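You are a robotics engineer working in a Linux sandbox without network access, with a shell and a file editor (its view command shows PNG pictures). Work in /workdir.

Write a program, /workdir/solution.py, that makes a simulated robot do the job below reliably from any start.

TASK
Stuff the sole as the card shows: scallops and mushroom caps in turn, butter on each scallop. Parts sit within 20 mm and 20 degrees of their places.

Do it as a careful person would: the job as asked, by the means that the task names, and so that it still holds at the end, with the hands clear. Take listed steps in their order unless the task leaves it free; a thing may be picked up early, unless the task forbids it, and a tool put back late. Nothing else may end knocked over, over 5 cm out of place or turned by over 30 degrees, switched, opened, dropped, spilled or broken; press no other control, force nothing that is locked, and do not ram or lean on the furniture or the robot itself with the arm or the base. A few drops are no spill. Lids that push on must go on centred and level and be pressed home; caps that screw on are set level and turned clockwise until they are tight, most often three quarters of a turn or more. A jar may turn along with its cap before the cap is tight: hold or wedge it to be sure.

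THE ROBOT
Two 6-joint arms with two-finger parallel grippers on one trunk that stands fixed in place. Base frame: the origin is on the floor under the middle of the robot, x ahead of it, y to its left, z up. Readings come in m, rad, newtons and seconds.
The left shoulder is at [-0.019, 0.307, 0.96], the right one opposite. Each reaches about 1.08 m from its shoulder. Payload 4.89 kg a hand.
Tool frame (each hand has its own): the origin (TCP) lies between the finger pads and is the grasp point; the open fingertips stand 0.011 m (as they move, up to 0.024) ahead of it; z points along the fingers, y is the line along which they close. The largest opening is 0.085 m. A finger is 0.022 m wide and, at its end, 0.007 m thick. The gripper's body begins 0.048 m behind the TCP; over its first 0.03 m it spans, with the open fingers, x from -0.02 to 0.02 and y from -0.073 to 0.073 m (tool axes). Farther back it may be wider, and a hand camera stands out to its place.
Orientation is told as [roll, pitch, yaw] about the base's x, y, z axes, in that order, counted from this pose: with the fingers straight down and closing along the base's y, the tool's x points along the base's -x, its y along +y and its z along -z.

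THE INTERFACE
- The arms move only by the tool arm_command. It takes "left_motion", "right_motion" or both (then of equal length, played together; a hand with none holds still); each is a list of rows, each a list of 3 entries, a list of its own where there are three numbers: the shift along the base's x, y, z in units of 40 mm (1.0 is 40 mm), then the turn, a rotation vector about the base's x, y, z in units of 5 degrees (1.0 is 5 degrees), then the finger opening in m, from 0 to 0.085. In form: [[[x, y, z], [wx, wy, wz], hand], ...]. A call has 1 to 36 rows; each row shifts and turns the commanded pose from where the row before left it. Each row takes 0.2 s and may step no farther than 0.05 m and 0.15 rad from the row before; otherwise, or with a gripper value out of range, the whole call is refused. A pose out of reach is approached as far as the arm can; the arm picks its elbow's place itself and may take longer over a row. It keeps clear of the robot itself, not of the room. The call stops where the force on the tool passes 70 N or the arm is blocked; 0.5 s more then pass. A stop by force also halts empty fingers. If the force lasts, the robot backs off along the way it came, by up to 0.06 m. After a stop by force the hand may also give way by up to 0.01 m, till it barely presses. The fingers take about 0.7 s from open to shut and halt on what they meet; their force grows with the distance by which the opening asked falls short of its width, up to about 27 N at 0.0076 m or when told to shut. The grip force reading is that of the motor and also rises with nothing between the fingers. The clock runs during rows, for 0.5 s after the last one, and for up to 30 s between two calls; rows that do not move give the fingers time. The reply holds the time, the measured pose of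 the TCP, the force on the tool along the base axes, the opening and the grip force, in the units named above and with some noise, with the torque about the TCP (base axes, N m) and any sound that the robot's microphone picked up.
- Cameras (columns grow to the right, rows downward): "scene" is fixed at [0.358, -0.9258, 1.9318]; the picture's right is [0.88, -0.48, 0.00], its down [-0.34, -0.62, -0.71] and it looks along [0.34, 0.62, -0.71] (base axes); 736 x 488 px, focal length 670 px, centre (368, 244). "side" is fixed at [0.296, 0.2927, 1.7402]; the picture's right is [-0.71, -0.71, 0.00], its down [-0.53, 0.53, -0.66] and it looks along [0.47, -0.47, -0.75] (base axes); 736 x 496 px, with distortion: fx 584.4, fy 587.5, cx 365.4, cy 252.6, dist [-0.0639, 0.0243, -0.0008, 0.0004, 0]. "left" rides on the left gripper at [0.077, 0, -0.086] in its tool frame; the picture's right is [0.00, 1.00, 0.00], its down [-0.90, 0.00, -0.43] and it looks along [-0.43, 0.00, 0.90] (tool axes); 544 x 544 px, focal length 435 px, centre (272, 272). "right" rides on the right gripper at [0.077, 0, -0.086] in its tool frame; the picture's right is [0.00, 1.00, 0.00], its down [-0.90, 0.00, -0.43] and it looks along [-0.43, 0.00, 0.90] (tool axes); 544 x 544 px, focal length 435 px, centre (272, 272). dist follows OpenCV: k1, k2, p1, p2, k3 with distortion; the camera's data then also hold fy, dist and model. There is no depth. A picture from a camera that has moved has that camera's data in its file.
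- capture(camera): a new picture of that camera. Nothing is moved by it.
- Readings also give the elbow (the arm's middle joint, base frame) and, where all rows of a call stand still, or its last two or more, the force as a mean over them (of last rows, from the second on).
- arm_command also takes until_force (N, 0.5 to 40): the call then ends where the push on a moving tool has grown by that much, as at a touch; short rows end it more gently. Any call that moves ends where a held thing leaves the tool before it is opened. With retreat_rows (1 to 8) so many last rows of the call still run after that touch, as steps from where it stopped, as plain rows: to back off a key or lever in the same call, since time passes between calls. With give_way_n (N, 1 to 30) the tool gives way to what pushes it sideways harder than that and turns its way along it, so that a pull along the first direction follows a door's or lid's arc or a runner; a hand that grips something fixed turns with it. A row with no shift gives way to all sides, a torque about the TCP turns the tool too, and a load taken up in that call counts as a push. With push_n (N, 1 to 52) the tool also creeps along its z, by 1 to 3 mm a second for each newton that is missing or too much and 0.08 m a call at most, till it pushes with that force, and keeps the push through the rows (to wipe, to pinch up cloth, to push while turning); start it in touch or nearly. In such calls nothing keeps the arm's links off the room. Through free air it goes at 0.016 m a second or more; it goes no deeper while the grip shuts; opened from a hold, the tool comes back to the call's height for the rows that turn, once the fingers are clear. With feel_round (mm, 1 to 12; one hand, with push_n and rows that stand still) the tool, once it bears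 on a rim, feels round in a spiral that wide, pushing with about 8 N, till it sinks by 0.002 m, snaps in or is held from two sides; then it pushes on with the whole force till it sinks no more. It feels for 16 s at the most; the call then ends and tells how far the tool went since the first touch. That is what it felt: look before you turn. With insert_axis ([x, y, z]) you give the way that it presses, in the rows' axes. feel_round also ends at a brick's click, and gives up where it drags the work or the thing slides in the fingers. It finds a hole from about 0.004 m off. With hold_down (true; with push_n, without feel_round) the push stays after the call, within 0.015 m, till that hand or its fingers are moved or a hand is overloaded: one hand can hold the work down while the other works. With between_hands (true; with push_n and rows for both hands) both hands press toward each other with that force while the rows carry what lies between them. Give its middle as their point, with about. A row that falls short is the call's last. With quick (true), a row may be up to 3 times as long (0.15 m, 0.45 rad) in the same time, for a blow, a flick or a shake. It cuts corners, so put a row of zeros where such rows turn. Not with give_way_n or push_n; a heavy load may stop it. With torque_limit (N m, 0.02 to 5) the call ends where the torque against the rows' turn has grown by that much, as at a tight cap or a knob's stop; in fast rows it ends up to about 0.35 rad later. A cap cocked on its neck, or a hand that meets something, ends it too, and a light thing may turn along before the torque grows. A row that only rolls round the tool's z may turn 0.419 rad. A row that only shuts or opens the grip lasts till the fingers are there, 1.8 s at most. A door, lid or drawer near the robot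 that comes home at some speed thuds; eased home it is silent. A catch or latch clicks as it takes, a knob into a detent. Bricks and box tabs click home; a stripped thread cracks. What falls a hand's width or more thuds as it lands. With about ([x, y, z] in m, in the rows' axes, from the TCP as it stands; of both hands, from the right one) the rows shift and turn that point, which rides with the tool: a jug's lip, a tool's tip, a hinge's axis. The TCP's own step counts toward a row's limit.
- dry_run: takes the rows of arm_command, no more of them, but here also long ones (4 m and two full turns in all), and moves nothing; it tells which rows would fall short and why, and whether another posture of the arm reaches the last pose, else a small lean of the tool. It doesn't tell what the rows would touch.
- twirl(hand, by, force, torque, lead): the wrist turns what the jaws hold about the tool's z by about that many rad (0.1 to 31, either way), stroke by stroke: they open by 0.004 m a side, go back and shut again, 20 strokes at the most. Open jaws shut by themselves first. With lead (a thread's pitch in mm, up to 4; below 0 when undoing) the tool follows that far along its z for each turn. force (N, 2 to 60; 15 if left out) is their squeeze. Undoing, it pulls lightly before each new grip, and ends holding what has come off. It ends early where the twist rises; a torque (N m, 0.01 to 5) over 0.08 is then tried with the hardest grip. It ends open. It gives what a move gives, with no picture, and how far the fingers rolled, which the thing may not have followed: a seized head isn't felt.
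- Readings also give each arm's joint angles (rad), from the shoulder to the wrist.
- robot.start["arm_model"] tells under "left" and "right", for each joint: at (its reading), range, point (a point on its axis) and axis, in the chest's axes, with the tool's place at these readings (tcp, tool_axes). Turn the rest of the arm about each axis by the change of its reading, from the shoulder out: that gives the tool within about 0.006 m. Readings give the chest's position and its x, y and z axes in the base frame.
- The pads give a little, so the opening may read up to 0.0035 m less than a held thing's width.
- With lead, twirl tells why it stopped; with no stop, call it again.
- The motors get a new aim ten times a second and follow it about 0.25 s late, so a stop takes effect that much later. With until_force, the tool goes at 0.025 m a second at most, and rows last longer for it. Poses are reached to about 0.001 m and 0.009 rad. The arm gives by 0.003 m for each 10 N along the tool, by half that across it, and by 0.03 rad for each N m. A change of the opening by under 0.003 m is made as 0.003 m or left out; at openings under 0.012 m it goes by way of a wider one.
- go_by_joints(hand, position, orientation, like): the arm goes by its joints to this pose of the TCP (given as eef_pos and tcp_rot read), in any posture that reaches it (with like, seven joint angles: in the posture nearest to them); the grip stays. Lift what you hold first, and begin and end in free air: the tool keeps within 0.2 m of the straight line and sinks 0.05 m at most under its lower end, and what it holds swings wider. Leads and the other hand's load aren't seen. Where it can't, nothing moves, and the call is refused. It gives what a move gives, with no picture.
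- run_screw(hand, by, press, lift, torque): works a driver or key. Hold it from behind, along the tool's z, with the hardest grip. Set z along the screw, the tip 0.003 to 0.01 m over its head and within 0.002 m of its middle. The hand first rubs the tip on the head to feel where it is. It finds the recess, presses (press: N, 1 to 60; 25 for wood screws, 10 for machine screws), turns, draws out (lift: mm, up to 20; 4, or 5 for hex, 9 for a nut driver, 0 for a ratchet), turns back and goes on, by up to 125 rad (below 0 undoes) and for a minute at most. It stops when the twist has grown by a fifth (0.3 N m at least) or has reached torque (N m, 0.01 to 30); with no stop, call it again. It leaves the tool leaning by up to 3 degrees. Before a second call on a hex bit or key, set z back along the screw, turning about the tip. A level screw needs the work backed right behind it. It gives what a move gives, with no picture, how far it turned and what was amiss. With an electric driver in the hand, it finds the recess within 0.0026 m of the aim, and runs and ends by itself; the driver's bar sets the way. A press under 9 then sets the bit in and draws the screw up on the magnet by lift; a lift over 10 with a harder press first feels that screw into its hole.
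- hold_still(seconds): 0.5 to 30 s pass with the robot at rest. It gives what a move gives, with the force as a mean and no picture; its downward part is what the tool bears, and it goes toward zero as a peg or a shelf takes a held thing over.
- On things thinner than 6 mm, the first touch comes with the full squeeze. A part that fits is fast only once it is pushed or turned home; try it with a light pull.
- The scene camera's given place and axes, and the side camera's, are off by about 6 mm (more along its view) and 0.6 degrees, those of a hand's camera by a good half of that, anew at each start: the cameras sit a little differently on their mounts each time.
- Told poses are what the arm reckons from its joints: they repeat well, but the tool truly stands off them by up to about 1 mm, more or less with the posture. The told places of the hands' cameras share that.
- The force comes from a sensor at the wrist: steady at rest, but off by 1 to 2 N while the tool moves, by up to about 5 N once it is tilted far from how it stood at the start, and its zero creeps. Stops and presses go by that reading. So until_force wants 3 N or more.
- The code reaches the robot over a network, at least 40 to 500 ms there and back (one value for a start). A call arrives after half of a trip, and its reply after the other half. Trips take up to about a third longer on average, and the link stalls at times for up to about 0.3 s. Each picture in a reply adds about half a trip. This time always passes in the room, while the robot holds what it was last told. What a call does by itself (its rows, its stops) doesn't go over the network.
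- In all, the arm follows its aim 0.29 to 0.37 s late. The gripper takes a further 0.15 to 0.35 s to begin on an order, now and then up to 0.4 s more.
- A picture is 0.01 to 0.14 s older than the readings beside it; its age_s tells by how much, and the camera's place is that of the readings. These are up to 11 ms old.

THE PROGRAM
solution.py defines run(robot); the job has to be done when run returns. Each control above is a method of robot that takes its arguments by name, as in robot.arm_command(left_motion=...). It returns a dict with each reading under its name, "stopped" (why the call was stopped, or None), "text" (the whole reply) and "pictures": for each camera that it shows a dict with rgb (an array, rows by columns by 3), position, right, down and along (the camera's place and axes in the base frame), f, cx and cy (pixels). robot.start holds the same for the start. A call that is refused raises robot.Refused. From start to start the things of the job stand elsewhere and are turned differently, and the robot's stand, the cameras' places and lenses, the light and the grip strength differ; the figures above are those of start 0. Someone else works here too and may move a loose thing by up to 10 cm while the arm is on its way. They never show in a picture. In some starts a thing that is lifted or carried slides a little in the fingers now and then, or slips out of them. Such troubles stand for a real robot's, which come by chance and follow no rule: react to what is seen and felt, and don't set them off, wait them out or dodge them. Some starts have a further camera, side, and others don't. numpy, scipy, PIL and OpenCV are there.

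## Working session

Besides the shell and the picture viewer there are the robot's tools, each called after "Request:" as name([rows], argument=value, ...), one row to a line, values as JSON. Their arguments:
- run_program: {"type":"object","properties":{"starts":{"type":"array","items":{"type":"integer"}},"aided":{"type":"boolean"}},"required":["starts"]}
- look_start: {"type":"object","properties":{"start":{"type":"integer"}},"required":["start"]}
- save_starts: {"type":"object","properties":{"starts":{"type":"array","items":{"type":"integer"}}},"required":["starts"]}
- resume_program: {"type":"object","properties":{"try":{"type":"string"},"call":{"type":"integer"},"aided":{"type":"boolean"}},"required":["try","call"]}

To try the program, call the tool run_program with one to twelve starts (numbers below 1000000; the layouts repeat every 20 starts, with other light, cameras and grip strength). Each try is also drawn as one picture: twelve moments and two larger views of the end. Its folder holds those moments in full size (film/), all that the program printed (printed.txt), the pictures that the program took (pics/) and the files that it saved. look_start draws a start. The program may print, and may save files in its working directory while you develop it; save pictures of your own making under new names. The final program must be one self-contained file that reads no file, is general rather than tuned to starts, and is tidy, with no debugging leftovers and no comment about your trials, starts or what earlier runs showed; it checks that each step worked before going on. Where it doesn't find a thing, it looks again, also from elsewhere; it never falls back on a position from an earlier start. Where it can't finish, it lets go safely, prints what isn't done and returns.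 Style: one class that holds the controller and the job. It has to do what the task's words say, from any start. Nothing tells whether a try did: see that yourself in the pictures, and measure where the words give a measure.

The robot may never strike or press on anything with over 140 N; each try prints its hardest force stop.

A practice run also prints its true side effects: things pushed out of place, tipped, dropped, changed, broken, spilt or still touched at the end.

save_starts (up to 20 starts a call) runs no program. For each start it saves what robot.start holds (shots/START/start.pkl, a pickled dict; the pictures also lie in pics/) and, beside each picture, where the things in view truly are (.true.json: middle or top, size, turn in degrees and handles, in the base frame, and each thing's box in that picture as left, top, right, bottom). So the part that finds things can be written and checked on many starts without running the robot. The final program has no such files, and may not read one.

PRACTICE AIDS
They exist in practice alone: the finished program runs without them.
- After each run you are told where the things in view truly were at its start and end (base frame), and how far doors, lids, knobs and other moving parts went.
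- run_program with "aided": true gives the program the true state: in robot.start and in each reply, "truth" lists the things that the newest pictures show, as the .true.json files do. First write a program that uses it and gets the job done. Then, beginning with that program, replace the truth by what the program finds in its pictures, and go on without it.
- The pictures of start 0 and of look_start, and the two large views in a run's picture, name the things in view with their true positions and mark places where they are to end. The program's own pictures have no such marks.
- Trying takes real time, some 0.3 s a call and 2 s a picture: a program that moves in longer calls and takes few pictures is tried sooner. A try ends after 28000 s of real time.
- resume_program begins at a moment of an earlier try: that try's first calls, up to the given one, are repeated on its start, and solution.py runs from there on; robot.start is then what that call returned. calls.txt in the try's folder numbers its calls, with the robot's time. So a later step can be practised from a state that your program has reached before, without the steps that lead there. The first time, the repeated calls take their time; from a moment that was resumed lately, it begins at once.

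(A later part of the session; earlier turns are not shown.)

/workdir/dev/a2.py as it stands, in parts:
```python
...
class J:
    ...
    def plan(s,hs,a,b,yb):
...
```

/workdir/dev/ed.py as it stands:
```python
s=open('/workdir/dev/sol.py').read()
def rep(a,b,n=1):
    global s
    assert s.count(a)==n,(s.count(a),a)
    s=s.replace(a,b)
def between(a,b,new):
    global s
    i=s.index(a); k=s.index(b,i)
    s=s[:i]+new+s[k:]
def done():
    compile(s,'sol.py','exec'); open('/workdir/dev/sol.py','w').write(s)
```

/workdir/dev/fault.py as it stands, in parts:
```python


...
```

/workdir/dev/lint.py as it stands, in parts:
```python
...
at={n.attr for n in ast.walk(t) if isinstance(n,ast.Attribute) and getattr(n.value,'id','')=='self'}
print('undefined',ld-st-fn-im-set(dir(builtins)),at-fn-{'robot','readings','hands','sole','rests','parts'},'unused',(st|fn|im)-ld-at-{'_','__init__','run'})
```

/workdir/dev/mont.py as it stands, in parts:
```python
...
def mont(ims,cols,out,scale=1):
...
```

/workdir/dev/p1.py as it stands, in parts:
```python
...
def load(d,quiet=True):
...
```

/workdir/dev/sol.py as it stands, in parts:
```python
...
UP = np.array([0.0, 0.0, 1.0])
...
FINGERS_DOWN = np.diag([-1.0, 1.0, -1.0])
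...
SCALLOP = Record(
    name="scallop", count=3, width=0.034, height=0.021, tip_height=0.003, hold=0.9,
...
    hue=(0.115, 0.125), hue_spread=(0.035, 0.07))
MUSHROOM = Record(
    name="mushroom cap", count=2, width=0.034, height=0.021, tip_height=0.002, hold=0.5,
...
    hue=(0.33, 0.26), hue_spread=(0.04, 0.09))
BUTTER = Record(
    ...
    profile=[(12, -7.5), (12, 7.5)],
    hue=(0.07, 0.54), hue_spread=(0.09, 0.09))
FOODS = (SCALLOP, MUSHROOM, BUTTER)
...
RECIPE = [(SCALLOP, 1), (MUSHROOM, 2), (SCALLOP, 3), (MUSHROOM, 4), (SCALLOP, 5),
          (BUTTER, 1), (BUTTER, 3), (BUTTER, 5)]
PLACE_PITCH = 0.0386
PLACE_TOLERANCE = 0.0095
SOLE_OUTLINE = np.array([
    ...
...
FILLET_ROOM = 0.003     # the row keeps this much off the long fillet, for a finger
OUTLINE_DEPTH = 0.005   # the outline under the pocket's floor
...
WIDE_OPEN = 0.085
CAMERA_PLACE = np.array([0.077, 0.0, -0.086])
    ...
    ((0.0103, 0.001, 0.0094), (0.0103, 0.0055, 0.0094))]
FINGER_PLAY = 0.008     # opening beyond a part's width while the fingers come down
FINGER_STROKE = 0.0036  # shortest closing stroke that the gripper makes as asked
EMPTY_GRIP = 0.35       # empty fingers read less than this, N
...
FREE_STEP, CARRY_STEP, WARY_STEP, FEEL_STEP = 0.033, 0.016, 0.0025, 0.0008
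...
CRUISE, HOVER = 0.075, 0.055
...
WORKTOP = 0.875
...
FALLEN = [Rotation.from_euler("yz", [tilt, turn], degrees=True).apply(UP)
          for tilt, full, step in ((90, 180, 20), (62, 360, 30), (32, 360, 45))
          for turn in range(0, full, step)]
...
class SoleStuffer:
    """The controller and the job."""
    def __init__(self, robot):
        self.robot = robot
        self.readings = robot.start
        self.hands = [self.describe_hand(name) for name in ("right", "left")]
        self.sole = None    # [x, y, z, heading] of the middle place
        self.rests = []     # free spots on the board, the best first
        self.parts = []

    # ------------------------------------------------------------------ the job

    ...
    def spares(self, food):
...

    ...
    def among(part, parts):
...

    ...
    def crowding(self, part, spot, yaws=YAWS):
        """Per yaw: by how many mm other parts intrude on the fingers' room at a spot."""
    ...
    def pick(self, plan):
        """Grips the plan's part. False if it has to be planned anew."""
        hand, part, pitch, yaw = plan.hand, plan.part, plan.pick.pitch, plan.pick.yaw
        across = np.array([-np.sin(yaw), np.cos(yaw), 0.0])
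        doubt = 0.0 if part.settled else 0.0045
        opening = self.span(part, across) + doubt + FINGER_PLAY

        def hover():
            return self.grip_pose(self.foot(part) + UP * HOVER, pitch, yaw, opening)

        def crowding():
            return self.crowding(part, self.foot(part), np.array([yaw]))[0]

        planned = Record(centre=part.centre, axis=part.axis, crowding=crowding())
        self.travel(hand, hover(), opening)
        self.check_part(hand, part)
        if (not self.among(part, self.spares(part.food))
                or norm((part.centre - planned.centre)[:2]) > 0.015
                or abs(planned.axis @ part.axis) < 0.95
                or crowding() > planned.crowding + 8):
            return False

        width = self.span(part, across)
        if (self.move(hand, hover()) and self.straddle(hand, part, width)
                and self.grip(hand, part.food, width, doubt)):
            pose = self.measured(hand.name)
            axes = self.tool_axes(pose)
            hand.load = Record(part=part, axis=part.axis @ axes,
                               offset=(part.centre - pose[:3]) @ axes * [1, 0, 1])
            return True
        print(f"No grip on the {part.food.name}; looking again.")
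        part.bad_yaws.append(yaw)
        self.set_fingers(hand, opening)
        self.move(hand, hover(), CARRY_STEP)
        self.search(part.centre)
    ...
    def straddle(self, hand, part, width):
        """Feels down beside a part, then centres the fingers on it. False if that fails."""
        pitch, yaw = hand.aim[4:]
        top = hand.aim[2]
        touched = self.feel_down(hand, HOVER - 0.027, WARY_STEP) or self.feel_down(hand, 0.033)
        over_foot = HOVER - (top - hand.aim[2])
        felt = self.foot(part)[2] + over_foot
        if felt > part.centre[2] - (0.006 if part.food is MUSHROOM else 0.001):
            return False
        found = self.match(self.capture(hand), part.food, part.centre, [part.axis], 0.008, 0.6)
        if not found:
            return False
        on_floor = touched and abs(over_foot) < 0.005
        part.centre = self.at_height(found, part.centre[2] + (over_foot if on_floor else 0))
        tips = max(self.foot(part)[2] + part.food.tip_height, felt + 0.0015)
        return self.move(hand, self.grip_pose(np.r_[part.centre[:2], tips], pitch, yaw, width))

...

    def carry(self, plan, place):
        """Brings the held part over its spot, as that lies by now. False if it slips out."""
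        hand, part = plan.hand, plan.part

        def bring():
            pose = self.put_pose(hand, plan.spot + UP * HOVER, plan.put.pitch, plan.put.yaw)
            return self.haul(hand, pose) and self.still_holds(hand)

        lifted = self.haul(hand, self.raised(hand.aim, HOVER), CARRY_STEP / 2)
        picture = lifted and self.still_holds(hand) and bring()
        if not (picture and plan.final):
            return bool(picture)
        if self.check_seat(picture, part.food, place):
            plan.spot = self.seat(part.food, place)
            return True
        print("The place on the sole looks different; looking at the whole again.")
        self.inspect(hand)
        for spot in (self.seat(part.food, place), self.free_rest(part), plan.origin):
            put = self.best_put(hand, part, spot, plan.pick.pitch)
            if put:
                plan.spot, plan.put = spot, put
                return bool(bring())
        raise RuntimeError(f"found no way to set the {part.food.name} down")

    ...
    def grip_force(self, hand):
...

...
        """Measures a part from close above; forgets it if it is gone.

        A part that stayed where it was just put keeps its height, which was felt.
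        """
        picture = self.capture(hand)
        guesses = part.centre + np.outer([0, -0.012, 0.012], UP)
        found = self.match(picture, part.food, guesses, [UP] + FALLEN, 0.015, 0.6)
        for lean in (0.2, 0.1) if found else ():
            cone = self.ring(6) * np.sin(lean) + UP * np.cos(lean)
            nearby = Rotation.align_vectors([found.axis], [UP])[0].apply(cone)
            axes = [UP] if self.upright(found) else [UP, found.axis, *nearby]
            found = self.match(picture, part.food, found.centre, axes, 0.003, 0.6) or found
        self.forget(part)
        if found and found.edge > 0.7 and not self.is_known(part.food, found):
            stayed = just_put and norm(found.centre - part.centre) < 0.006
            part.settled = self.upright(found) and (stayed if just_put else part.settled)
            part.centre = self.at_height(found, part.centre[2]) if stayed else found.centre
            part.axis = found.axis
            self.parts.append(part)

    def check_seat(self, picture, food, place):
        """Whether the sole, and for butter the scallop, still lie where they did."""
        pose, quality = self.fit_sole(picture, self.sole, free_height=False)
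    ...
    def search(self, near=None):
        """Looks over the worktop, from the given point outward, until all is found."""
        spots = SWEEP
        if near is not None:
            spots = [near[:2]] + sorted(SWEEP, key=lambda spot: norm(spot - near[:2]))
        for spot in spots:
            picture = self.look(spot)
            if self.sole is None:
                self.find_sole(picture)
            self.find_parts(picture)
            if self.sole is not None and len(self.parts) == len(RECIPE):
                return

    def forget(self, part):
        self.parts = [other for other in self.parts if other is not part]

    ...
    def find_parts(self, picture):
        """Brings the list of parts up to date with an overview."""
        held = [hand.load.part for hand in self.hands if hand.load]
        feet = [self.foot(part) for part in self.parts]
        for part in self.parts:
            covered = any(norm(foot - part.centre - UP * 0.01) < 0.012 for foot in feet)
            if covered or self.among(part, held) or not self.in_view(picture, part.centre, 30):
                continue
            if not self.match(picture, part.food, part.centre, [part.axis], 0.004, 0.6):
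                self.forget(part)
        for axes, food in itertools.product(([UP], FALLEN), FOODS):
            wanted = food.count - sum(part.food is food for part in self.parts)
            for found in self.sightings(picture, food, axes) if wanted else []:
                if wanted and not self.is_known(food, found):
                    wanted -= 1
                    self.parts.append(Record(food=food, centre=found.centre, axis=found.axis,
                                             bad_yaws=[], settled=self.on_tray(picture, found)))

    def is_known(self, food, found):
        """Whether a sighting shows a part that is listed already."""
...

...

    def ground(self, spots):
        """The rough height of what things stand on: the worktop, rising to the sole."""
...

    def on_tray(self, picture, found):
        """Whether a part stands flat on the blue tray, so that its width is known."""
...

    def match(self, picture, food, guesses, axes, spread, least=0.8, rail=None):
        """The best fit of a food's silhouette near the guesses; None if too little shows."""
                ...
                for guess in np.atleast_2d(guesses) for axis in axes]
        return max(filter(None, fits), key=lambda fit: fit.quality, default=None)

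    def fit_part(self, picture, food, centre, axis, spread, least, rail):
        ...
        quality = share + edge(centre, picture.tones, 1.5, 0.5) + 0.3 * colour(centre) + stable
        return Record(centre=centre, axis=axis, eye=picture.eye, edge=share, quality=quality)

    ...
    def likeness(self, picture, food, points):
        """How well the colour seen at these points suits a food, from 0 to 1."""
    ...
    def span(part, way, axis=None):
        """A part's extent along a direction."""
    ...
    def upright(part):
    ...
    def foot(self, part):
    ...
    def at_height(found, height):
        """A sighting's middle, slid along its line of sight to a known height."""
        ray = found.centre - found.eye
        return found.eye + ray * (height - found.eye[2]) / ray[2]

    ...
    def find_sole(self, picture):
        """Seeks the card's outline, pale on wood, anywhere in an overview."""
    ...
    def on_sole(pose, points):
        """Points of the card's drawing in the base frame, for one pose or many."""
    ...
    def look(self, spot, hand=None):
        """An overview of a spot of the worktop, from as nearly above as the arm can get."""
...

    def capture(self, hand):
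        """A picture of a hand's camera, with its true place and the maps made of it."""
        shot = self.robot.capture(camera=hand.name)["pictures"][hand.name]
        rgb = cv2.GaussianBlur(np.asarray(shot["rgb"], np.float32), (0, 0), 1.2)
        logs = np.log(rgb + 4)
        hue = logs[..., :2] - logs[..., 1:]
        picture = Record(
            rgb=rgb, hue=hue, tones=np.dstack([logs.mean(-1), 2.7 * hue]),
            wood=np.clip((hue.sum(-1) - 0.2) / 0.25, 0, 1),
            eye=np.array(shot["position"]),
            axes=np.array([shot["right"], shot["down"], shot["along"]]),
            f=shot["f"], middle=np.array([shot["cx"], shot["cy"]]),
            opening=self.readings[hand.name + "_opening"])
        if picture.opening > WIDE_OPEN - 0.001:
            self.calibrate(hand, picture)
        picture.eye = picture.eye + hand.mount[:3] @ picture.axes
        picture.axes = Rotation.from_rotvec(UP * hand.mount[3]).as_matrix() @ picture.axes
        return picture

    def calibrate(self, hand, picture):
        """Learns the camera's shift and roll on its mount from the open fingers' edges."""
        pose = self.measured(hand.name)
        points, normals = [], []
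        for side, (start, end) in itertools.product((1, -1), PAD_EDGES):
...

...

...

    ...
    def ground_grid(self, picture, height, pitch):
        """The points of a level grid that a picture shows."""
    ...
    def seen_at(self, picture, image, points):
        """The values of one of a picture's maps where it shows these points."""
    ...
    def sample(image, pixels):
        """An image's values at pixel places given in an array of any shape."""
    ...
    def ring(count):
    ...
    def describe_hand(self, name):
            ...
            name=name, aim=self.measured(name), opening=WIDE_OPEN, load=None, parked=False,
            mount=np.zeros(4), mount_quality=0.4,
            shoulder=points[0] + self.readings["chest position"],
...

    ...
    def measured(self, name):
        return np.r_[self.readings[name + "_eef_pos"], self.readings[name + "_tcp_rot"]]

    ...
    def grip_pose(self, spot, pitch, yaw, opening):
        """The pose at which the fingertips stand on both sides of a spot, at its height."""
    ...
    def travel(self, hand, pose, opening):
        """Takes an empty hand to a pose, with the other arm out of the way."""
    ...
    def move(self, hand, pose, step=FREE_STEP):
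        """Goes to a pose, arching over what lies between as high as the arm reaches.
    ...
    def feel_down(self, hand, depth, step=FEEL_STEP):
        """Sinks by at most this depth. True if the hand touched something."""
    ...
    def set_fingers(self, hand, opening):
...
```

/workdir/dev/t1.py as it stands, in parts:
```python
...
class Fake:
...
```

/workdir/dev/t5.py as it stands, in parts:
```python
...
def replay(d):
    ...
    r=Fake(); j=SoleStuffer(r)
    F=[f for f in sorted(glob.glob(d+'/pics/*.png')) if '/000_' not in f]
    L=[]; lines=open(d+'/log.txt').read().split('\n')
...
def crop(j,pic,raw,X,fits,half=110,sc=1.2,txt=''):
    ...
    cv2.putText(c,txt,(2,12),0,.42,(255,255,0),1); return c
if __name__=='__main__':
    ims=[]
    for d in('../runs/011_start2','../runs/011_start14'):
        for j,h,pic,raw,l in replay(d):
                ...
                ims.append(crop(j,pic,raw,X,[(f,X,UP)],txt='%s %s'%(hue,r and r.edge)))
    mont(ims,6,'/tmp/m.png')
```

```bash
cd /workdir/dev && python3 - <<'EOF'
from ed import *
rep("hue=(0.115, 0.125)","hue=(0.11, 0.125)"); rep("hue=(0.33, 0.26)","hue=(0.33, 0.27)"); rep("hue=(0.07, 0.54)","hue=(0.08, 0.55)")
rep("PLACE_TOLERANCE = 0.0095","PLACE_TOLERANCE = 0.008")
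rep("FILLET_ROOM = 0.003 ","SNOUT = np.array([[0.172, -0.010]])     # round and pale like a scallop\nFILLET_ROOM = 0.003 ")
between("    def capture(","    def calibrate(",'''    def capture(self, hand):
        """A picture of a hand's camera, with its true place and the maps made of it."""
        shot = self.robot.capture(camera=hand.name)["pictures"][hand.name]
        picture = Record(
            rgb=cv2.GaussianBlur(np.asarray(shot["rgb"], np.float32), (0, 0), 1.2),
            eye=np.array(shot["position"]),
            axes=np.array([shot["right"], shot["down"], shot["along"]]),
            f=shot["f"], middle=np.array([shot["cx"], shot["cy"]]),
            opening=self.readings[hand.name + "_opening"])
        logs = np.log(picture.rgb + 4)
        hue = logs[..., :2] - logs[..., 1:]
        if picture.opening > WIDE_OPEN - 0.001:
            self.calibrate(hand, picture)
            greys = self.sample(hue, picture.middle + picture.f * GREY_LINKS)
            hand.colour_cast = 0.75 * np.median(greys, axis=0)
        picture.eye = picture.eye + hand.mount[:3] @ picture.axes
        picture.axes = Rotation.from_rotvec(UP * hand.mount[3]).as_matrix() @ picture.axes
        picture.hue = hue - hand.colour_cast
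        picture.tones = np.dstack([logs.mean(-1), 2.7 * picture.hue])
        picture.wood = np.clip((picture.hue.sum(-1) - 0.24) / 0.25, 0, 1)
        return picture

''')
rep("FINGER_PLAY = 0.008 ","GREY_LINKS = np.array(  # where the camera sees the open fingers' links, in focal lengths\n    [(x, y) for x in (-0.56, -0.52, -0.48, 0.48, 0.52, 0.56) for y in np.arange(0.3, 0.56, 0.01)])\nFINGER_PLAY = 0.008 ")
rep("mount=np.zeros(4), mount_quality=0.4,","mount=np.zeros(4), mount_quality=0.4, colour_cast=0.0,")
rep("        self.parts = []\n","        self.parts = []\n        self.blanks = []    # where a close look did not bear out an overview\n")
rep('''            part.axis = found.axis
            self.parts.append(part)
''','''            part.axis = found.axis
            self.parts.append(part)
        elif not (just_put or part.settled):
            self.blanks.append(part)
''')
rep("not self.is_known(part.food, found):","not self.count_alike(found, self.parts):")
rep("return Record(centre=centre, axis=axis, eye=picture.eye, edge=share, quality=quality)","return Record(food=food, centre=centre, axis=axis, picture=picture, edge=share,\n                      quality=quality)")
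rep('''        ray = found.centre - found.eye
        return found.eye + ray * (height - found.eye[2]) / ray[2]''','''        eye = found.picture.eye
        return eye + (found.centre - eye) * (height - eye[2]) / (found.centre - eye)[2]''')
between("        for spot in spots:\n            picture = self.look(spot)\n","    def forget(",'''        faint = []
        for spot in spots:
            picture = self.look(spot)
            if self.sole is None:
                self.find_sole(picture)
            faint += self.find_parts(picture)
            if self.sole is not None and len(self.parts) == len(RECIPE):
                return
        self.add_parts(faint)

''')
rep('"""Brings the list of parts up to date with an overview."""','"""Brings the list of parts up to date with an overview. Gives all that it sighted."""')
between("        for axes, food in itertools.product(([UP], FALLEN), FOODS):","    def ground(",'''        sighted = []
        for axes, food in itertools.product(([UP], FALLEN), FOODS):
            if self.lacks(food):
                sighted += self.sightings(picture, food, axes)
                self.add_parts([found for found in sighted if found.edge > 0.93
                                and not self.count_alike(found, self.blanks)])
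        return sighted

    def add_parts(self, sighted):
        """Fills the list of parts up with the best of the sightings."""
        def rank(found):
            return 0.3 * self.count_alike(found, self.blanks) - found.quality

        for found in sorted(sighted, key=rank):
            if self.lacks(found.food) and not self.count_alike(found, self.parts):
                self.parts.append(Record(food=found.food, centre=found.centre, axis=found.axis,
                                         bad_yaws=[], settled=self.on_tray(found)))

    def lacks(self, food):
        return sum(part.food is food for part in self.parts) < food.count

    def count_alike(self, found, parts):
        """How many of these parts a sighting could be showing."""
        return sum(norm(self.at_height(found, part.centre[2]) - part.centre) < 0.6 * part.food.width
                   for part in parts if part.food is found.food)

    def sightings(self, picture, food, axes):
        """Fits a food's silhouette to the blobs of its colour and size in a picture."""
        seeds = self.ground_grid(picture, WORKTOP, food.width / 4)
        seeds[:, 2] = self.ground(seeds) + food.height / 2
        core, around = (seeds[:, None] + self.ring(12) * food.width * r for r in (0.2, 0.75))
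        tone = self.seen_at(picture, picture.tones, core).mean(1, keepdims=True)
        contrast = np.tanh(norm(self.seen_at(picture, picture.tones, around) - tone, axis=-1) / 0.2)
        blob = np.minimum(self.likeness(picture, food, core).mean(-1), 0.5) * contrast.mean(-1) ** 3
        fits = [self.match(picture, food, seeds[i], axes, food.width / 5, 0.75)
                for i in np.argsort(-blob)[:20 + 200 // len(axes)] if blob[i] > 0.05]
        return list(filter(None, fits))

''')
between("    def on_tray(","    def match(",'''    def on_tray(self, found):
        """Whether a part stands flat on the blue tray, so that its width is known."""
        picture = found.picture
        around = self.seen_at(picture, picture.hue, found.centre + self.ring(24) * 0.023)
        return self.upright(found) and np.mean(around.sum(-1) < -0.15) > 0.65

''')
rep('''        return max(filter(None, fits), key=lambda fit: fit.quality, default=None)
''','''        best = max(filter(None, fits), key=lambda fit: fit.quality, default=None)
        if best and food is SCALLOP and self.sole is not None and rail is None:
            if norm(self.at_height(best, self.sole[2]) - self.on_sole(self.sole, SNOUT)) < 0.022:
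                return None
        return best
''')
# picking
rep('''        doubt = 0.0 if part.settled else 0.0045
        opening = self.span(part, across) + doubt + FINGER_PLAY
''','''        opening = self.span(part, across) + FINGER_PLAY + (0 if self.upright(part) else 0.003)
''')
between("        planned = Record(centre","            pose = self.measured(hand.name)\n            axes",'''        planned = Record(centre=part.centre, crowding=crowding())
        self.travel(hand, hover(), opening)
        self.check_part(hand, part)
        width = self.span(part, across)
        if (not self.among(part, self.spares(part.food))
                or norm((part.centre - planned.centre)[:2]) > 0.015
                or not 0.006 < opening - width < 0.014
                or (plan.final and not self.upright(part))
                or crowding() > planned.crowding + 8):
            return False

        if (self.move(hand, hover()) and self.straddle(hand, part, width)
                and self.grip(hand, part, width)):
''')
between("        top = hand.aim[2]\n","    def carry(",'''        over_tips = hand.aim[2] - self.foot(part)[2] - HOVER
        touched = self.feel_down(hand, HOVER - 0.027, WARY_STEP) or self.feel_down(hand, 0.033)
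        felt = hand.aim[2] - over_tips
        found = self.match(self.capture(hand), part.food, part.centre, [part.axis], 0.008, 0.6)
        if not found or felt > found.centre[2] - (0.004 if part.food is MUSHROOM else 0.0):
            return False
        miss = felt - self.foot(found)[2]
        on_floor = touched and abs(miss) < 0.0025
        part.centre = self.at_height(found, found.centre[2] + (miss if on_floor else 0))
        tips = max(self.foot(part)[2] + part.food.tip_height, felt + 0.001)
        return self.move(hand, self.grip_pose(np.r_[part.centre[:2], tips], pitch, yaw, width))

    def grip(self, hand, part, width):
        """Closes a little farther each time until the part is just held: it dents easily."""
        seeking = [] if part.settled else np.arange(-0.0038, 0.0003, 0.0005)
        for squeeze in np.r_[seeking, np.arange(0.0007, 0.003, 0.0002)]:
            self.set_fingers(hand, width - squeeze + FINGER_STROKE)
            self.set_fingers(hand, width - squeeze)
            force = self.readings[hand.name + "_grasp_force"]
            if force > EMPTY_GRIP and force + self.grip_force(hand) >= 2 * part.food.hold:
                return True
        return False

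''')
done()
EOF
sed -i "s/'parts'}/'parts','blanks'}/" lint.py; python3 lint.py; awk 'length>100 {print FNR": "$0}' sol.py
cat > t6.py <<'EOF'
# all sightings in overview pictures -> stats and montage of the weak / off-tray ones
from t5 import *
from multiprocessing import Pool
def looks(d):
    r=Fake(); j=SoleStuffer(r); seen=[]
    for f in sorted(glob.glob(d+'/pics/*.png')):
        c=json.load(open(f[:-3]+'json'))
        if '/000_' in f or c['position'][2]<1.17 or sum(norm(np.subtract(c['position'],q))<.02 for q in seen)>=1: continue
        seen.append(c['position']); c['rgb']=np.array(Image.open(f).convert('RGB')); name=f.split('_')[-1][:-4]
        h=[h for h in j.hands if h.name==name][0]
        A=np.array([c['right'],c['down'],c['along']]); u,_,v=np.linalg.svd(A.T@np.array([[0,1,0],[-.902,0,-.431],[-.431,0,.902]])); T=u@v
        j.readings={name+'_eef_pos':c['position']-T@CAMERA_PLACE,name+'_tcp_rot':Rotation.from_matrix(T@FINGERS_DOWN).as_euler('xyz'),name+'_opening':.0851}
        r.p=c; yield j,j.capture(h),c['rgb']
def one(d):
    out=[]
    for k,(j,pic,raw) in enumerate(looks(d)):
        if j.sole is None: j.find_sole(pic)
        for f in FOODS:
            got=[]
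            for s in sorted(j.sightings(pic,f,[UP])+j.sightings(pic,f,FALLEN),key=lambda s:-s.quality):
                if not j.count_alike(s,got):
                    got.append(s); out.append((d[8:],k,f.name[0],j.on_tray(s),s.edge,crop(j,pic,raw,s.centre,[(f,s.centre,s.axis)],32,1.5,'%s%s %.2f %.1f'%(f.name[0],'' if j.upright(s) else '~',s.edge,s.quality))))
    return out
if __name__=='__main__':
    with Pool(2) as P: O=sum(P.map(one,sorted(sum((glob.glob('../runs/'+a) for a in sys.argv[1:]),[])),1),[])
    pickle.dump(O,open('/tmp/O.pkl','wb'))
    print('on tray, first look:',[sum(o[3] for o in O if o[0]==d and o[1]==0) for d in sorted({o[0] for o in O})],'min edge',min(o[4] for o in O if o[3]))
    G=sorted([o for o in O if not o[3]],key=lambda o:(o[2],-o[4])); print(len(G))
    mont([o[5] for o in G[::1+len(G)//161]],16,'/tmp/m.png')
EOF
time OMP_NUM_THREADS=1 python3 t6.py '015_*' '012_*' | sed 's/np.int64//g'
```

```text
undefined {'trouble'} set() unused set()
on tray, first look: [(8), (8), (8), (8), (8), (8), (8), (8), (8), (8)] min edge 0.8328228
20
real	3m19.114s
user	6m20.196s
sys	0m0.893s
```

View /tmp/m.png

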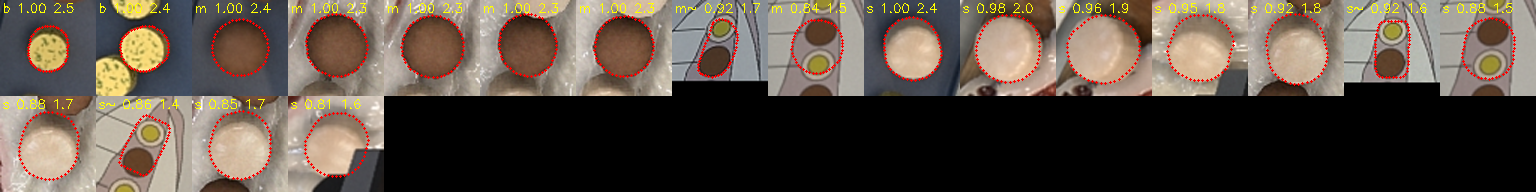

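```bash
cd /workdir/dev; wc -l sol.py wrap.py fault.py; sed -n 1,480p sol.py
```

```text
  950 sol.py
   43 wrap.py
   21 fault.py
 1014 total
"""Stuffs a boned sole: scallops and mushroom caps in turn, butter on each scallop.

The hand cameras find the sole by the outline drawn on the recipe card, and the
parts by their colours and silhouettes. Heights are felt by a light touch. A part
that no single arm can take to its place changes hands by way of the chopping board.

Lengths are in metres and angles in radians, in the base frame, unless stated
otherwise. A pose is [x, y, z, roll, pitch, yaw].
"""
import itertools
from types import SimpleNamespace as Record

import cv2
import numpy as np
from numpy.linalg import norm
from scipy.spatial.transform import Rotation

UP = np.array([0.0, 0.0, 1.0])
LEVEL = np.eye(3)[:2]
FINGERS_DOWN = np.diag([-1.0, 1.0, -1.0])

# profile: (radius, height over the middle) in mm.  hue: (log R/G, log G/B).
# hue_spread: in any direction, and along the way that warm or cold light shifts it.
# tip_height: fingertips over the part's foot.  hold: grip reading that carries it, N.
SCALLOP = Record(
    name="scallop", count=3, width=0.034, height=0.021, tip_height=0.003, hold=0.9,
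    profile=[(13.5, -10.5), (16.2, -9.3), (17, -7), (17, 7), (16.2, 9.3), (13.5, 10.5)],
    hue=(0.11, 0.125), hue_spread=(0.035, 0.07))
MUSHROOM = Record(
    name="mushroom cap", count=2, width=0.034, height=0.021, tip_height=0.002, hold=0.5,
    profile=[(13.5, -10.5), (16.5, -8), (17, -5), (17, 0), (14.7, 5), (9.5, 9), (0, 10.5)],
    hue=(0.33, 0.27), hue_spread=(0.04, 0.09))
BUTTER = Record(
    name="butter round", count=3, width=0.024, height=0.015, tip_height=0.004, hold=0.5,
    profile=[(12, -7.5), (12, 7.5)],
    hue=(0.08, 0.55), hue_spread=(0.09, 0.09))
FOODS = (SCALLOP, MUSHROOM, BUTTER)

# The card: five places in a row, numbered from the head, and the sole's outline in mm
# with the origin at the middle place and x toward the head.
RECIPE = [(SCALLOP, 1), (MUSHROOM, 2), (SCALLOP, 3), (MUSHROOM, 4), (SCALLOP, 5),
          (BUTTER, 1), (BUTTER, 3), (BUTTER, 5)]
PLACE_PITCH = 0.0386
PLACE_TOLERANCE = 0.008
SOLE_OUTLINE = np.array([
    (188, 0), (188, -17), (177, -35), (164, -51), (153, -58), (140, -61), (127, -57),
    (108, -62), (91, -66), (86, -72), (89, -79), (90, -86), (78, -90), (59, -88), (35, -86),
    (7, -84), (-14, -82), (-40, -76), (-64, -66), (-87, -55), (-107, -43), (-124, -31),
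    (-140, -16), (-155, -13), (-162, -3), (-157, 7), (-142, 3), (-127, 6), (-114, 24),
    (-97, 31), (-74, 38), (-34, 46), (-3, 54), (29, 58), (47, 60), (68, 59), (92, 56),
    (118, 51), (143, 41), (163, 28), (180, 11)]) / 1000
SNOUT = np.array([[0.172, -0.010]])     # round and pale like a scallop
FILLET_ROOM = 0.003     # the row keeps this much off the long fillet, for a finger
OUTLINE_DEPTH = 0.005   # the outline under the pocket's floor
BOARD_DEPTH = 0.010     # the board under the pocket's floor

# The gripper.
WIDE_OPEN = 0.085
CAMERA_PLACE = np.array([0.077, 0.0, -0.086])
CAMERA_VIEW = np.array([-0.431, 0.0, 0.902])
PAD_HALF_WIDTH = 0.011
PAD_THICKNESS = 0.008
PAD_EDGES = [           # (x, y from the pad's face, z) of the open pad's visible edges
    ((-0.006, 0.0, 0.011), (0.006, 0.0, 0.011)),
    ((-0.011, 0.0, -0.020), (-0.011, 0.0, 0.005)),
    ((0.0103, 0.001, 0.0094), (0.0103, 0.0055, 0.0094))]
GREY_LINKS = np.array(  # where the camera sees the open fingers' links, in focal lengths
    [(x, y) for x in (-0.56, -0.52, -0.48, 0.48, 0.52, 0.56) for y in np.arange(0.3, 0.56, 0.01)])
FINGER_PLAY = 0.008     # opening beyond a part's width while the fingers come down
FINGER_STROKE = 0.0036  # shortest closing stroke that the gripper makes as asked
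EMPTY_GRIP = 0.35       # empty fingers read less than this, N

# Moving: steps are the way gone in one row.
FREE_STEP, CARRY_STEP, WARY_STEP, FEEL_STEP = 0.033, 0.016, 0.0025, 0.0008
TURN_STEP = 0.12
MOST_ROWS = 36
CRUISE, HOVER = 0.075, 0.055
TOUCH_FORCE = 3.0
YAWS = np.radians(np.arange(-110, 111, 10))
PITCHES = np.radians([0, -4, -8, -12, -16])
STEEPEST = np.radians(48)

# Searching: the worktop's rough height, and spots that cover what the arms reach of it.
WORKTOP = 0.875
SWEEP = ([(0.76, y) for y in (-0.3, 0.13, -0.1, 0.4, -0.55)]
         + [(x, y) for x in (0.62, 0.9) for y in (-0.4, -0.15, 0.1, 0.35)])
FALLEN = [Rotation.from_euler("yz", [tilt, turn], degrees=True).apply(UP)
          for tilt, full, step in ((90, 180, 20), (62, 360, 30), (32, 360, 45))
          for turn in range(0, full, step)]
TRIES_PER_STEP = 10


class SoleStuffer:
    """The controller and the job."""

    def __init__(self, robot):
        self.robot = robot
        self.readings = robot.start
        self.hands = [self.describe_hand(name) for name in ("right", "left")]
        self.sole = None    # [x, y, z, heading] of the middle place
        self.rests = []     # free spots on the board, the best first
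        self.parts = []
        self.blanks = []    # where a close look did not bear out an overview

    # ------------------------------------------------------------------ the job

    def run(self):
        try:
            self.stuff()
        except (RuntimeError, self.robot.Refused) as trouble:
            print("Cannot go on:", trouble)
        self.withdraw()
        missing = [step for step in RECIPE if not self.occupant(*step)]
        for food, place in missing:
            print(f"Not done: {food.name} at place {place} from the head.")
        if not missing:
            print("The sole is stuffed as the card shows.")

    def stuff(self):
        """Works on the first open step until a look at the whole sole shows none."""
        self.search()
        if self.sole is None:
            raise RuntimeError("the sole is nowhere to be seen")
        self.inspect()
        tries = [0] * len(RECIPE)
        inspected = False
        while True:
            due = [i for i, step in enumerate(RECIPE) if tries[i] < TRIES_PER_STEP
                   and self.seat(*step) is not None and not self.occupant(*step)]
            if due:
                tries[due[0]] += 1 if self.advance(*RECIPE[due[0]]) else TRIES_PER_STEP // 2
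            elif inspected:
                return
            else:
                self.inspect()
            inspected = not due

    def advance(self, food, place):
        """Takes a part to its place or toward it. False if there is none to take."""
        if not self.spares(food):
            self.search()
        seat = self.seat(food, place)
        if seat is None or self.occupant(food, place):
            return True
        plans = [plan for part in self.spares(food) for plan in self.plans(part, seat)]
        if not plans:
            return False
        plan = min(plans, key=lambda plan: plan.cost)
        if self.pick(plan) and self.carry(plan, place):
            self.set_down(plan.hand, plan.spot)
        if not self.among(plan.part, self.parts) and len(self.parts) < len(RECIPE):
            print(f"A {food.name} is not where it was; looking for it.")
            self.search(plan.part.centre)
        return True

    def seat(self, food, place):
        """Where the foot of a step's part belongs; None for butter without a scallop."""
        if food is BUTTER:
            scallop = self.occupant(SCALLOP, place)
            return scallop and scallop.centre + UP * SCALLOP.height / 2
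        if self.sole is None:
            return None
        return self.on_sole(self.sole, np.array([[(3 - place) * PLACE_PITCH, -FILLET_ROOM]]))[0]

    def occupant(self, food, place):
        """The part that fulfils a step, if any."""
        seat = self.seat(food, place)
        for part in self.parts:
            if seat is not None and part.food is food and self.upright(part):
                miss = self.foot(part) - seat
                if norm(miss[:2]) < PLACE_TOLERANCE and abs(miss[2]) < 0.012:
                    return part
        return None

    def spares(self, food):
        used = [self.occupant(*step) for step in RECIPE]
        return [part for part in self.parts if part.food is food and not self.among(part, used)]

    @staticmethod
    def among(part, parts):
        return any(part is other for other in parts)

    def withdraw(self):
        """Sets down whatever is still held and takes both hands clear."""
        for hand in self.hands:
            try:
                if hand.load:
                    self.feel_down(hand, hand.aim[2] - WORKTOP + 0.02, WARY_STEP)
                    self.let_go(hand)
                self.park(hand)
            except (RuntimeError, self.robot.Refused) as trouble:
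                print(f"The {hand.name} hand could not withdraw:", trouble)

    # ----------------------------------------------------------------- planning

    def plans(self, part, seat):
        """Ways to move a part: to its seat, or else to a rest on the board.

        A fallen part goes to a rest first, if need be with the hand tipped to stand it up.
        """
        foot, rest = self.foot(part), self.free_rest(part)
        resting = rest is not None and norm((foot - rest)[:2]) < 0.02
        for hand, pitch in itertools.product(self.hands, PITCHES):
            pick = self.best_pick(hand, part, pitch)
            if not pick:
                continue
            cost = (pick.cost + 30 * norm(foot - seat) + 3 * len(part.bad_yaws)
                    + hand.parked - 8 * pitch)
            direct = (seat, pitch, 0) if self.upright(part) else (rest, STEEPEST, 10)
            for spot, put_pitch, detour in (direct, (rest, pitch, 8)):
                put = self.best_put(hand, part, spot, put_pitch)
                tipped = Rotation.from_euler("zy", [-pick.yaw, put_pitch - pitch])
                stands = abs(tipped.apply(part.axis)[2]) > 0.76
                idle = spot is rest and resting and (self.upright(part) or not stands)
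                if put and not idle:
                    yield Record(hand=hand, part=part, origin=foot, spot=spot,
                                 final=spot is seat, pick=pick, put=put,
                                 cost=cost + put.cost + detour + 8 * (not stands))

    def best_pick(self, hand, part, pitch):
        """How to take a part: not by a grip that failed, and across its round if it fell."""
        along = np.abs(part.axis[1] * np.cos(YAWS) - part.axis[0] * np.sin(YAWS))
        costs = np.abs(YAWS) + 8 * along + 40 * along * np.sqrt(np.abs(1 - along ** 2))
        for yaw in part.bad_yaws:
            costs += 12 * np.cos(YAWS - yaw) ** 8
        return self.best_yaw(hand, part, self.foot(part), pitch, costs)

    def best_put(self, hand, part, spot, pitch):
        """How to set a part down: fingers across the sole, a steep hand clear of it."""
        if spot is None:
            return None
        costs = np.abs(np.sin(YAWS - self.sole[3])) + 0.3 * np.abs(YAWS)
        if pitch > 0:
            away = np.arctan2(spot[1] - self.sole[1], spot[0] - self.sole[0])
            costs = np.where(np.cos(YAWS - away) > 0.4, np.abs(YAWS), np.inf)
        return self.best_yaw(hand, part, spot, pitch, costs)

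    def best_yaw(self, hand, part, spot, pitch, costs):
        """The cheapest yaw that the arm reaches at a spot, with room for the fingers."""
        costs = costs + self.crowding(part, spot)
        for i in np.argsort(costs):
            pose = self.grip_pose(spot + UP * HOVER, pitch, YAWS[i], part.food.width)
            if np.isfinite(costs[i]) and self.reaches(hand, pose):
                return Record(pitch=pitch, yaw=YAWS[i], cost=costs[i])
        return None

    def crowding(self, part, spot, yaws=YAWS):
        """Per yaw: by how many mm other parts intrude on the fingers' room at a spot."""
        total = np.zeros_like(yaws)
        reach = (part.food.width + FINGER_PLAY) / 2 + PAD_THICKNESS
        for other in self.parts:
            dx, dy, dz = other.centre - spot
            if other is not part and dz > -0.004:
                x = np.abs(dx * np.cos(yaws) + dy * np.sin(yaws)) - PAD_HALF_WIDTH
                y = np.abs(dy * np.cos(yaws) - dx * np.sin(yaws))
                y = np.maximum(y - reach, part.food.width / 2 - y)
                gap = np.hypot(np.maximum(x, 0), np.maximum(y, 0)) - other.food.width / 2
                total += 1000 * np.maximum(0.005 - gap, 0) * np.where(gap < 0.001, 3, 1)
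        return total

    def free_rest(self, part):
        others = [other.centre[:2] for other in self.parts if other is not part]
        return next((spot for spot in self.rests
                     if all(norm(spot[:2] - other) > 0.04 for other in others)), None)

    # ----------------------------------------------------------------- handling

    def pick(self, plan):
        """Grips the plan's part. False if it has to be planned anew."""
        hand, part, pitch, yaw = plan.hand, plan.part, plan.pick.pitch, plan.pick.yaw
        across = np.array([-np.sin(yaw), np.cos(yaw), 0.0])
        opening = self.span(part, across) + FINGER_PLAY + (0 if self.upright(part) else 0.003)

        def hover():
            return self.grip_pose(self.foot(part) + UP * HOVER, pitch, yaw, opening)

        def crowding():
            return self.crowding(part, self.foot(part), np.array([yaw]))[0]

        planned = Record(centre=part.centre, crowding=crowding())
        self.travel(hand, hover(), opening)
        self.check_part(hand, part)
        width = self.span(part, across)
        if (not self.among(part, self.spares(part.food))
                or norm((part.centre - planned.centre)[:2]) > 0.015
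                or not 0.006 < opening - width < 0.014
                or (plan.final and not self.upright(part))
                or crowding() > planned.crowding + 8):
            return False

        if (self.move(hand, hover()) and self.straddle(hand, part, width)
                and self.grip(hand, part, width)):
            pose = self.measured(hand.name)
            axes = self.tool_axes(pose)
            hand.load = Record(part=part, axis=part.axis @ axes,
                               offset=(part.centre - pose[:3]) @ axes * [1, 0, 1])
            return True
        print(f"No grip on the {part.food.name}; looking again.")
        part.bad_yaws.append(yaw)
        self.set_fingers(hand, opening)
        self.move(hand, hover(), CARRY_STEP)
        self.search(part.centre)
        return False

    def straddle(self, hand, part, width):
        """Feels down beside a part, then centres the fingers on it. False if that fails."""
        pitch, yaw = hand.aim[4:]
        over_tips = hand.aim[2] - self.foot(part)[2] - HOVER
        touched = self.feel_down(hand, HOVER - 0.027, WARY_STEP) or self.feel_down(hand, 0.033)
        felt = hand.aim[2] - over_tips
        found = self.match(self.capture(hand), part.food, part.centre, [part.axis], 0.008, 0.6)
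        if not found or felt > found.centre[2] - (0.004 if part.food is MUSHROOM else 0.0):
            return False
        miss = felt - self.foot(found)[2]
        on_floor = touched and abs(miss) < 0.0025
        part.centre = self.at_height(found, found.centre[2] + (miss if on_floor else 0))
        tips = max(self.foot(part)[2] + part.food.tip_height, felt + 0.001)
        return self.move(hand, self.grip_pose(np.r_[part.centre[:2], tips], pitch, yaw, width))

    def grip(self, hand, part, width):
        """Closes a little farther each time until the part is just held: it dents easily."""
        seeking = [] if part.settled else np.arange(-0.0038, 0.0003, 0.0005)
        for squeeze in np.r_[seeking, np.arange(0.0007, 0.003, 0.0002)]:
            self.set_fingers(hand, width - squeeze + FINGER_STROKE)
            self.set_fingers(hand, width - squeeze)
            force = self.readings[hand.name + "_grasp_force"]
            if force > EMPTY_GRIP and force + self.grip_force(hand) >= 2 * part.food.hold:
                return True
        return False

    def carry(self, plan, place):
        """Brings the held part over its spot, as that lies by now. False if it slips out."""
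        hand, part = plan.hand, plan.part

        def bring():
            pose = self.put_pose(hand, plan.spot + UP * HOVER, plan.put.pitch, plan.put.yaw)
            return self.haul(hand, pose) and self.still_holds(hand)

        lifted = self.haul(hand, self.raised(hand.aim, HOVER), CARRY_STEP / 2)
        picture = lifted and self.still_holds(hand) and bring()
        if not (picture and plan.final):
            return bool(picture)
        if self.check_seat(picture, part.food, place):
            plan.spot = self.seat(part.food, place)
            return True
        print("The place on the sole looks different; looking at the whole again.")
        self.inspect(hand)
        for spot in (self.seat(part.food, place), self.free_rest(part), plan.origin):
            put = self.best_put(hand, part, spot, plan.pick.pitch)
            if put:
                plan.spot, plan.put = spot, put
                return bool(bring())
        raise RuntimeError(f"found no way to set the {part.food.name} down")

    def haul(self, hand, pose, step=CARRY_STEP):
        """Moves a hand that holds a part. False if the part slips out on the way."""
        for _ in range(5):
            if self.move(hand, pose, step):
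                return True
            if not self.still_holds(hand):
                return False
        raise RuntimeError(f"the {hand.name} hand cannot get there with its load")

    def set_down(self, hand, spot):
        """Lowers the held part until it stands, lets go and sees how it stands."""
        part = hand.load.part
        if not self.haul(hand, self.put_pose(hand, spot + UP * 0.025, *hand.aim[4:])):
            return
        on_scallop = spot[2] > self.sole[2] + 0.01
        if not self.feel_down(hand, 0.012, WARY_STEP):
            self.feel_down(hand, 0.013 + (0.001 if on_scallop else 0.012))
        self.let_go(hand)
        self.check_part(hand, part, just_put=True)

    def let_go(self, hand):
        """Opens the fingers a little and lifts them off the part."""
        part, pose = hand.load.part, self.measured(hand.name)
        part.centre = pose[:3] + self.tool_axes(pose) @ hand.load.offset
        part.bad_yaws = []
        tipping = pose[4] > STEEPEST / 2
        self.set_fingers(hand, hand.opening + (0.012 if tipping else 0.005))
        hand.load = None
        self.move(hand, self.raised(hand.aim, 0.025), CARRY_STEP / 2)
        hand.opening = part.food.width + 2 * FINGER_PLAY
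        self.move(hand, self.raised(hand.aim, HOVER - 0.028), CARRY_STEP)
        if tipping:
            self.move(hand, self.grip_pose(part.centre + UP * HOVER, 0, pose[5], hand.opening))

    # ------------------------------------------------------------------- checks

    def still_holds(self, hand):
        """Sees how the part sits in the fingers. Gives the picture, or None if it is gone."""
        load, part, pose = hand.load, hand.load.part, self.measured(hand.name)
        axes, picture = self.tool_axes(pose), self.capture(hand)
        part.centre = pose[:3] + axes @ load.offset
        kept, slid = (self.match(picture, part.food, part.centre, [axes @ load.axis],
                                 spread, 0.55, rail=axes[:, 0]) for spread in (0, 0.012))
        if not (self.feels_load(hand) or (kept and kept.edge > 0.8)):
            print(f"The {part.food.name} slipped out of the fingers.")
            self.forget(part)
            hand.load = None
            return None
        if slid and slid.edge > 0.7 and not (kept and kept.quality > slid.quality - 0.1):
            load.offset = (slid.centre - pose[:3]) @ axes
        return picture

    def feels_load(self, hand):
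        """Whether the grip presses on something; a light grip's reading comes and goes."""
        return (self.readings[hand.name + "_grasp_force"] > EMPTY_GRIP
                or any(self.grip_force(hand) > EMPTY_GRIP for _ in range(8)))

    def grip_force(self, hand):
        return self.robot.hold_still(seconds=0.5)[hand.name + "_grasp_force"]

    def check_part(self, hand, part, just_put=False):
        """Measures a part from close above; forgets it if it is gone.

        A part that stayed where it was just put keeps its height, which was felt.
        """
        picture = self.capture(hand)
        guesses = part.centre + np.outer([0, -0.012, 0.012], UP)
        found = self.match(picture, part.food, guesses, [UP] + FALLEN, 0.015, 0.6)
        for lean in (0.2, 0.1) if found else ():
            cone = self.ring(6) * np.sin(lean) + UP * np.cos(lean)
            nearby = Rotation.align_vectors([found.axis], [UP])[0].apply(cone)
            axes = [UP] if self.upright(found) else [UP, found.axis, *nearby]
            found = self.match(picture, part.food, found.centre, axes, 0.003, 0.6) or found
        self.forget(part)
        if found and found.edge > 0.7 and not self.count_alike(found, self.parts):
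            stayed = just_put and norm(found.centre - part.centre) < 0.006
            part.settled = self.upright(found) and (stayed if just_put else part.settled)
            part.centre = self.at_height(found, part.centre[2]) if stayed else found.centre
            part.axis = found.axis
            self.parts.append(part)
        elif not (just_put or part.settled):
            self.blanks.append(part)

    def check_seat(self, picture, food, place):
        """Whether the sole, and for butter the scallop, still lie where they did."""
        pose, quality = self.fit_sole(picture, self.sole, free_height=False)
        gain = quality - self.sole_contrast(picture, self.sole, 0.004)
        if quality < 0.45 or (gain > 0.15 and norm(pose[:2] - self.sole[:2]) > 0.01):
            return False
        if food is not BUTTER:
            return True
        scallop = self.occupant(SCALLOP, place)
        found = self.match(picture, SCALLOP, scallop.centre, [UP], 0.008, 0.6)
        if found:
            scallop.centre = self.at_height(found, scallop.centre[2])
        return bool(found)

    def inspect(self, hand=None):
        """Looks at the whole sole and at what lies on and around it."""
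        for spot in [self.sole[:2]] * 2 + SWEEP:
            picture = self.look(spot, hand)
            if self.find_sole(picture):
                if norm(self.sole[:2] - spot) > 0.04:
                    picture = self.look(self.sole[:2], hand)
                    self.find_sole(picture)
                self.find_parts(picture)
                return
        raise RuntimeError("the sole is nowhere to be seen")

    def search(self, near=None):
        """Looks over the worktop, from the given point outward, until all is found."""
        spots = SWEEP
        if near is not None:
            spots = [near[:2]] + sorted(SWEEP, key=lambda spot: norm(spot - near[:2]))
        faint = []
        for spot in spots:
            picture = self.look(spot)
            if self.sole is None:
                self.find_sole(picture)
            faint += self.find_parts(picture)
            if self.sole is not None and len(self.parts) == len(RECIPE):
                return
        self.add_parts(faint)

    def forget(self, part):
        self.parts = [other for other in self.parts if other is not part]
```

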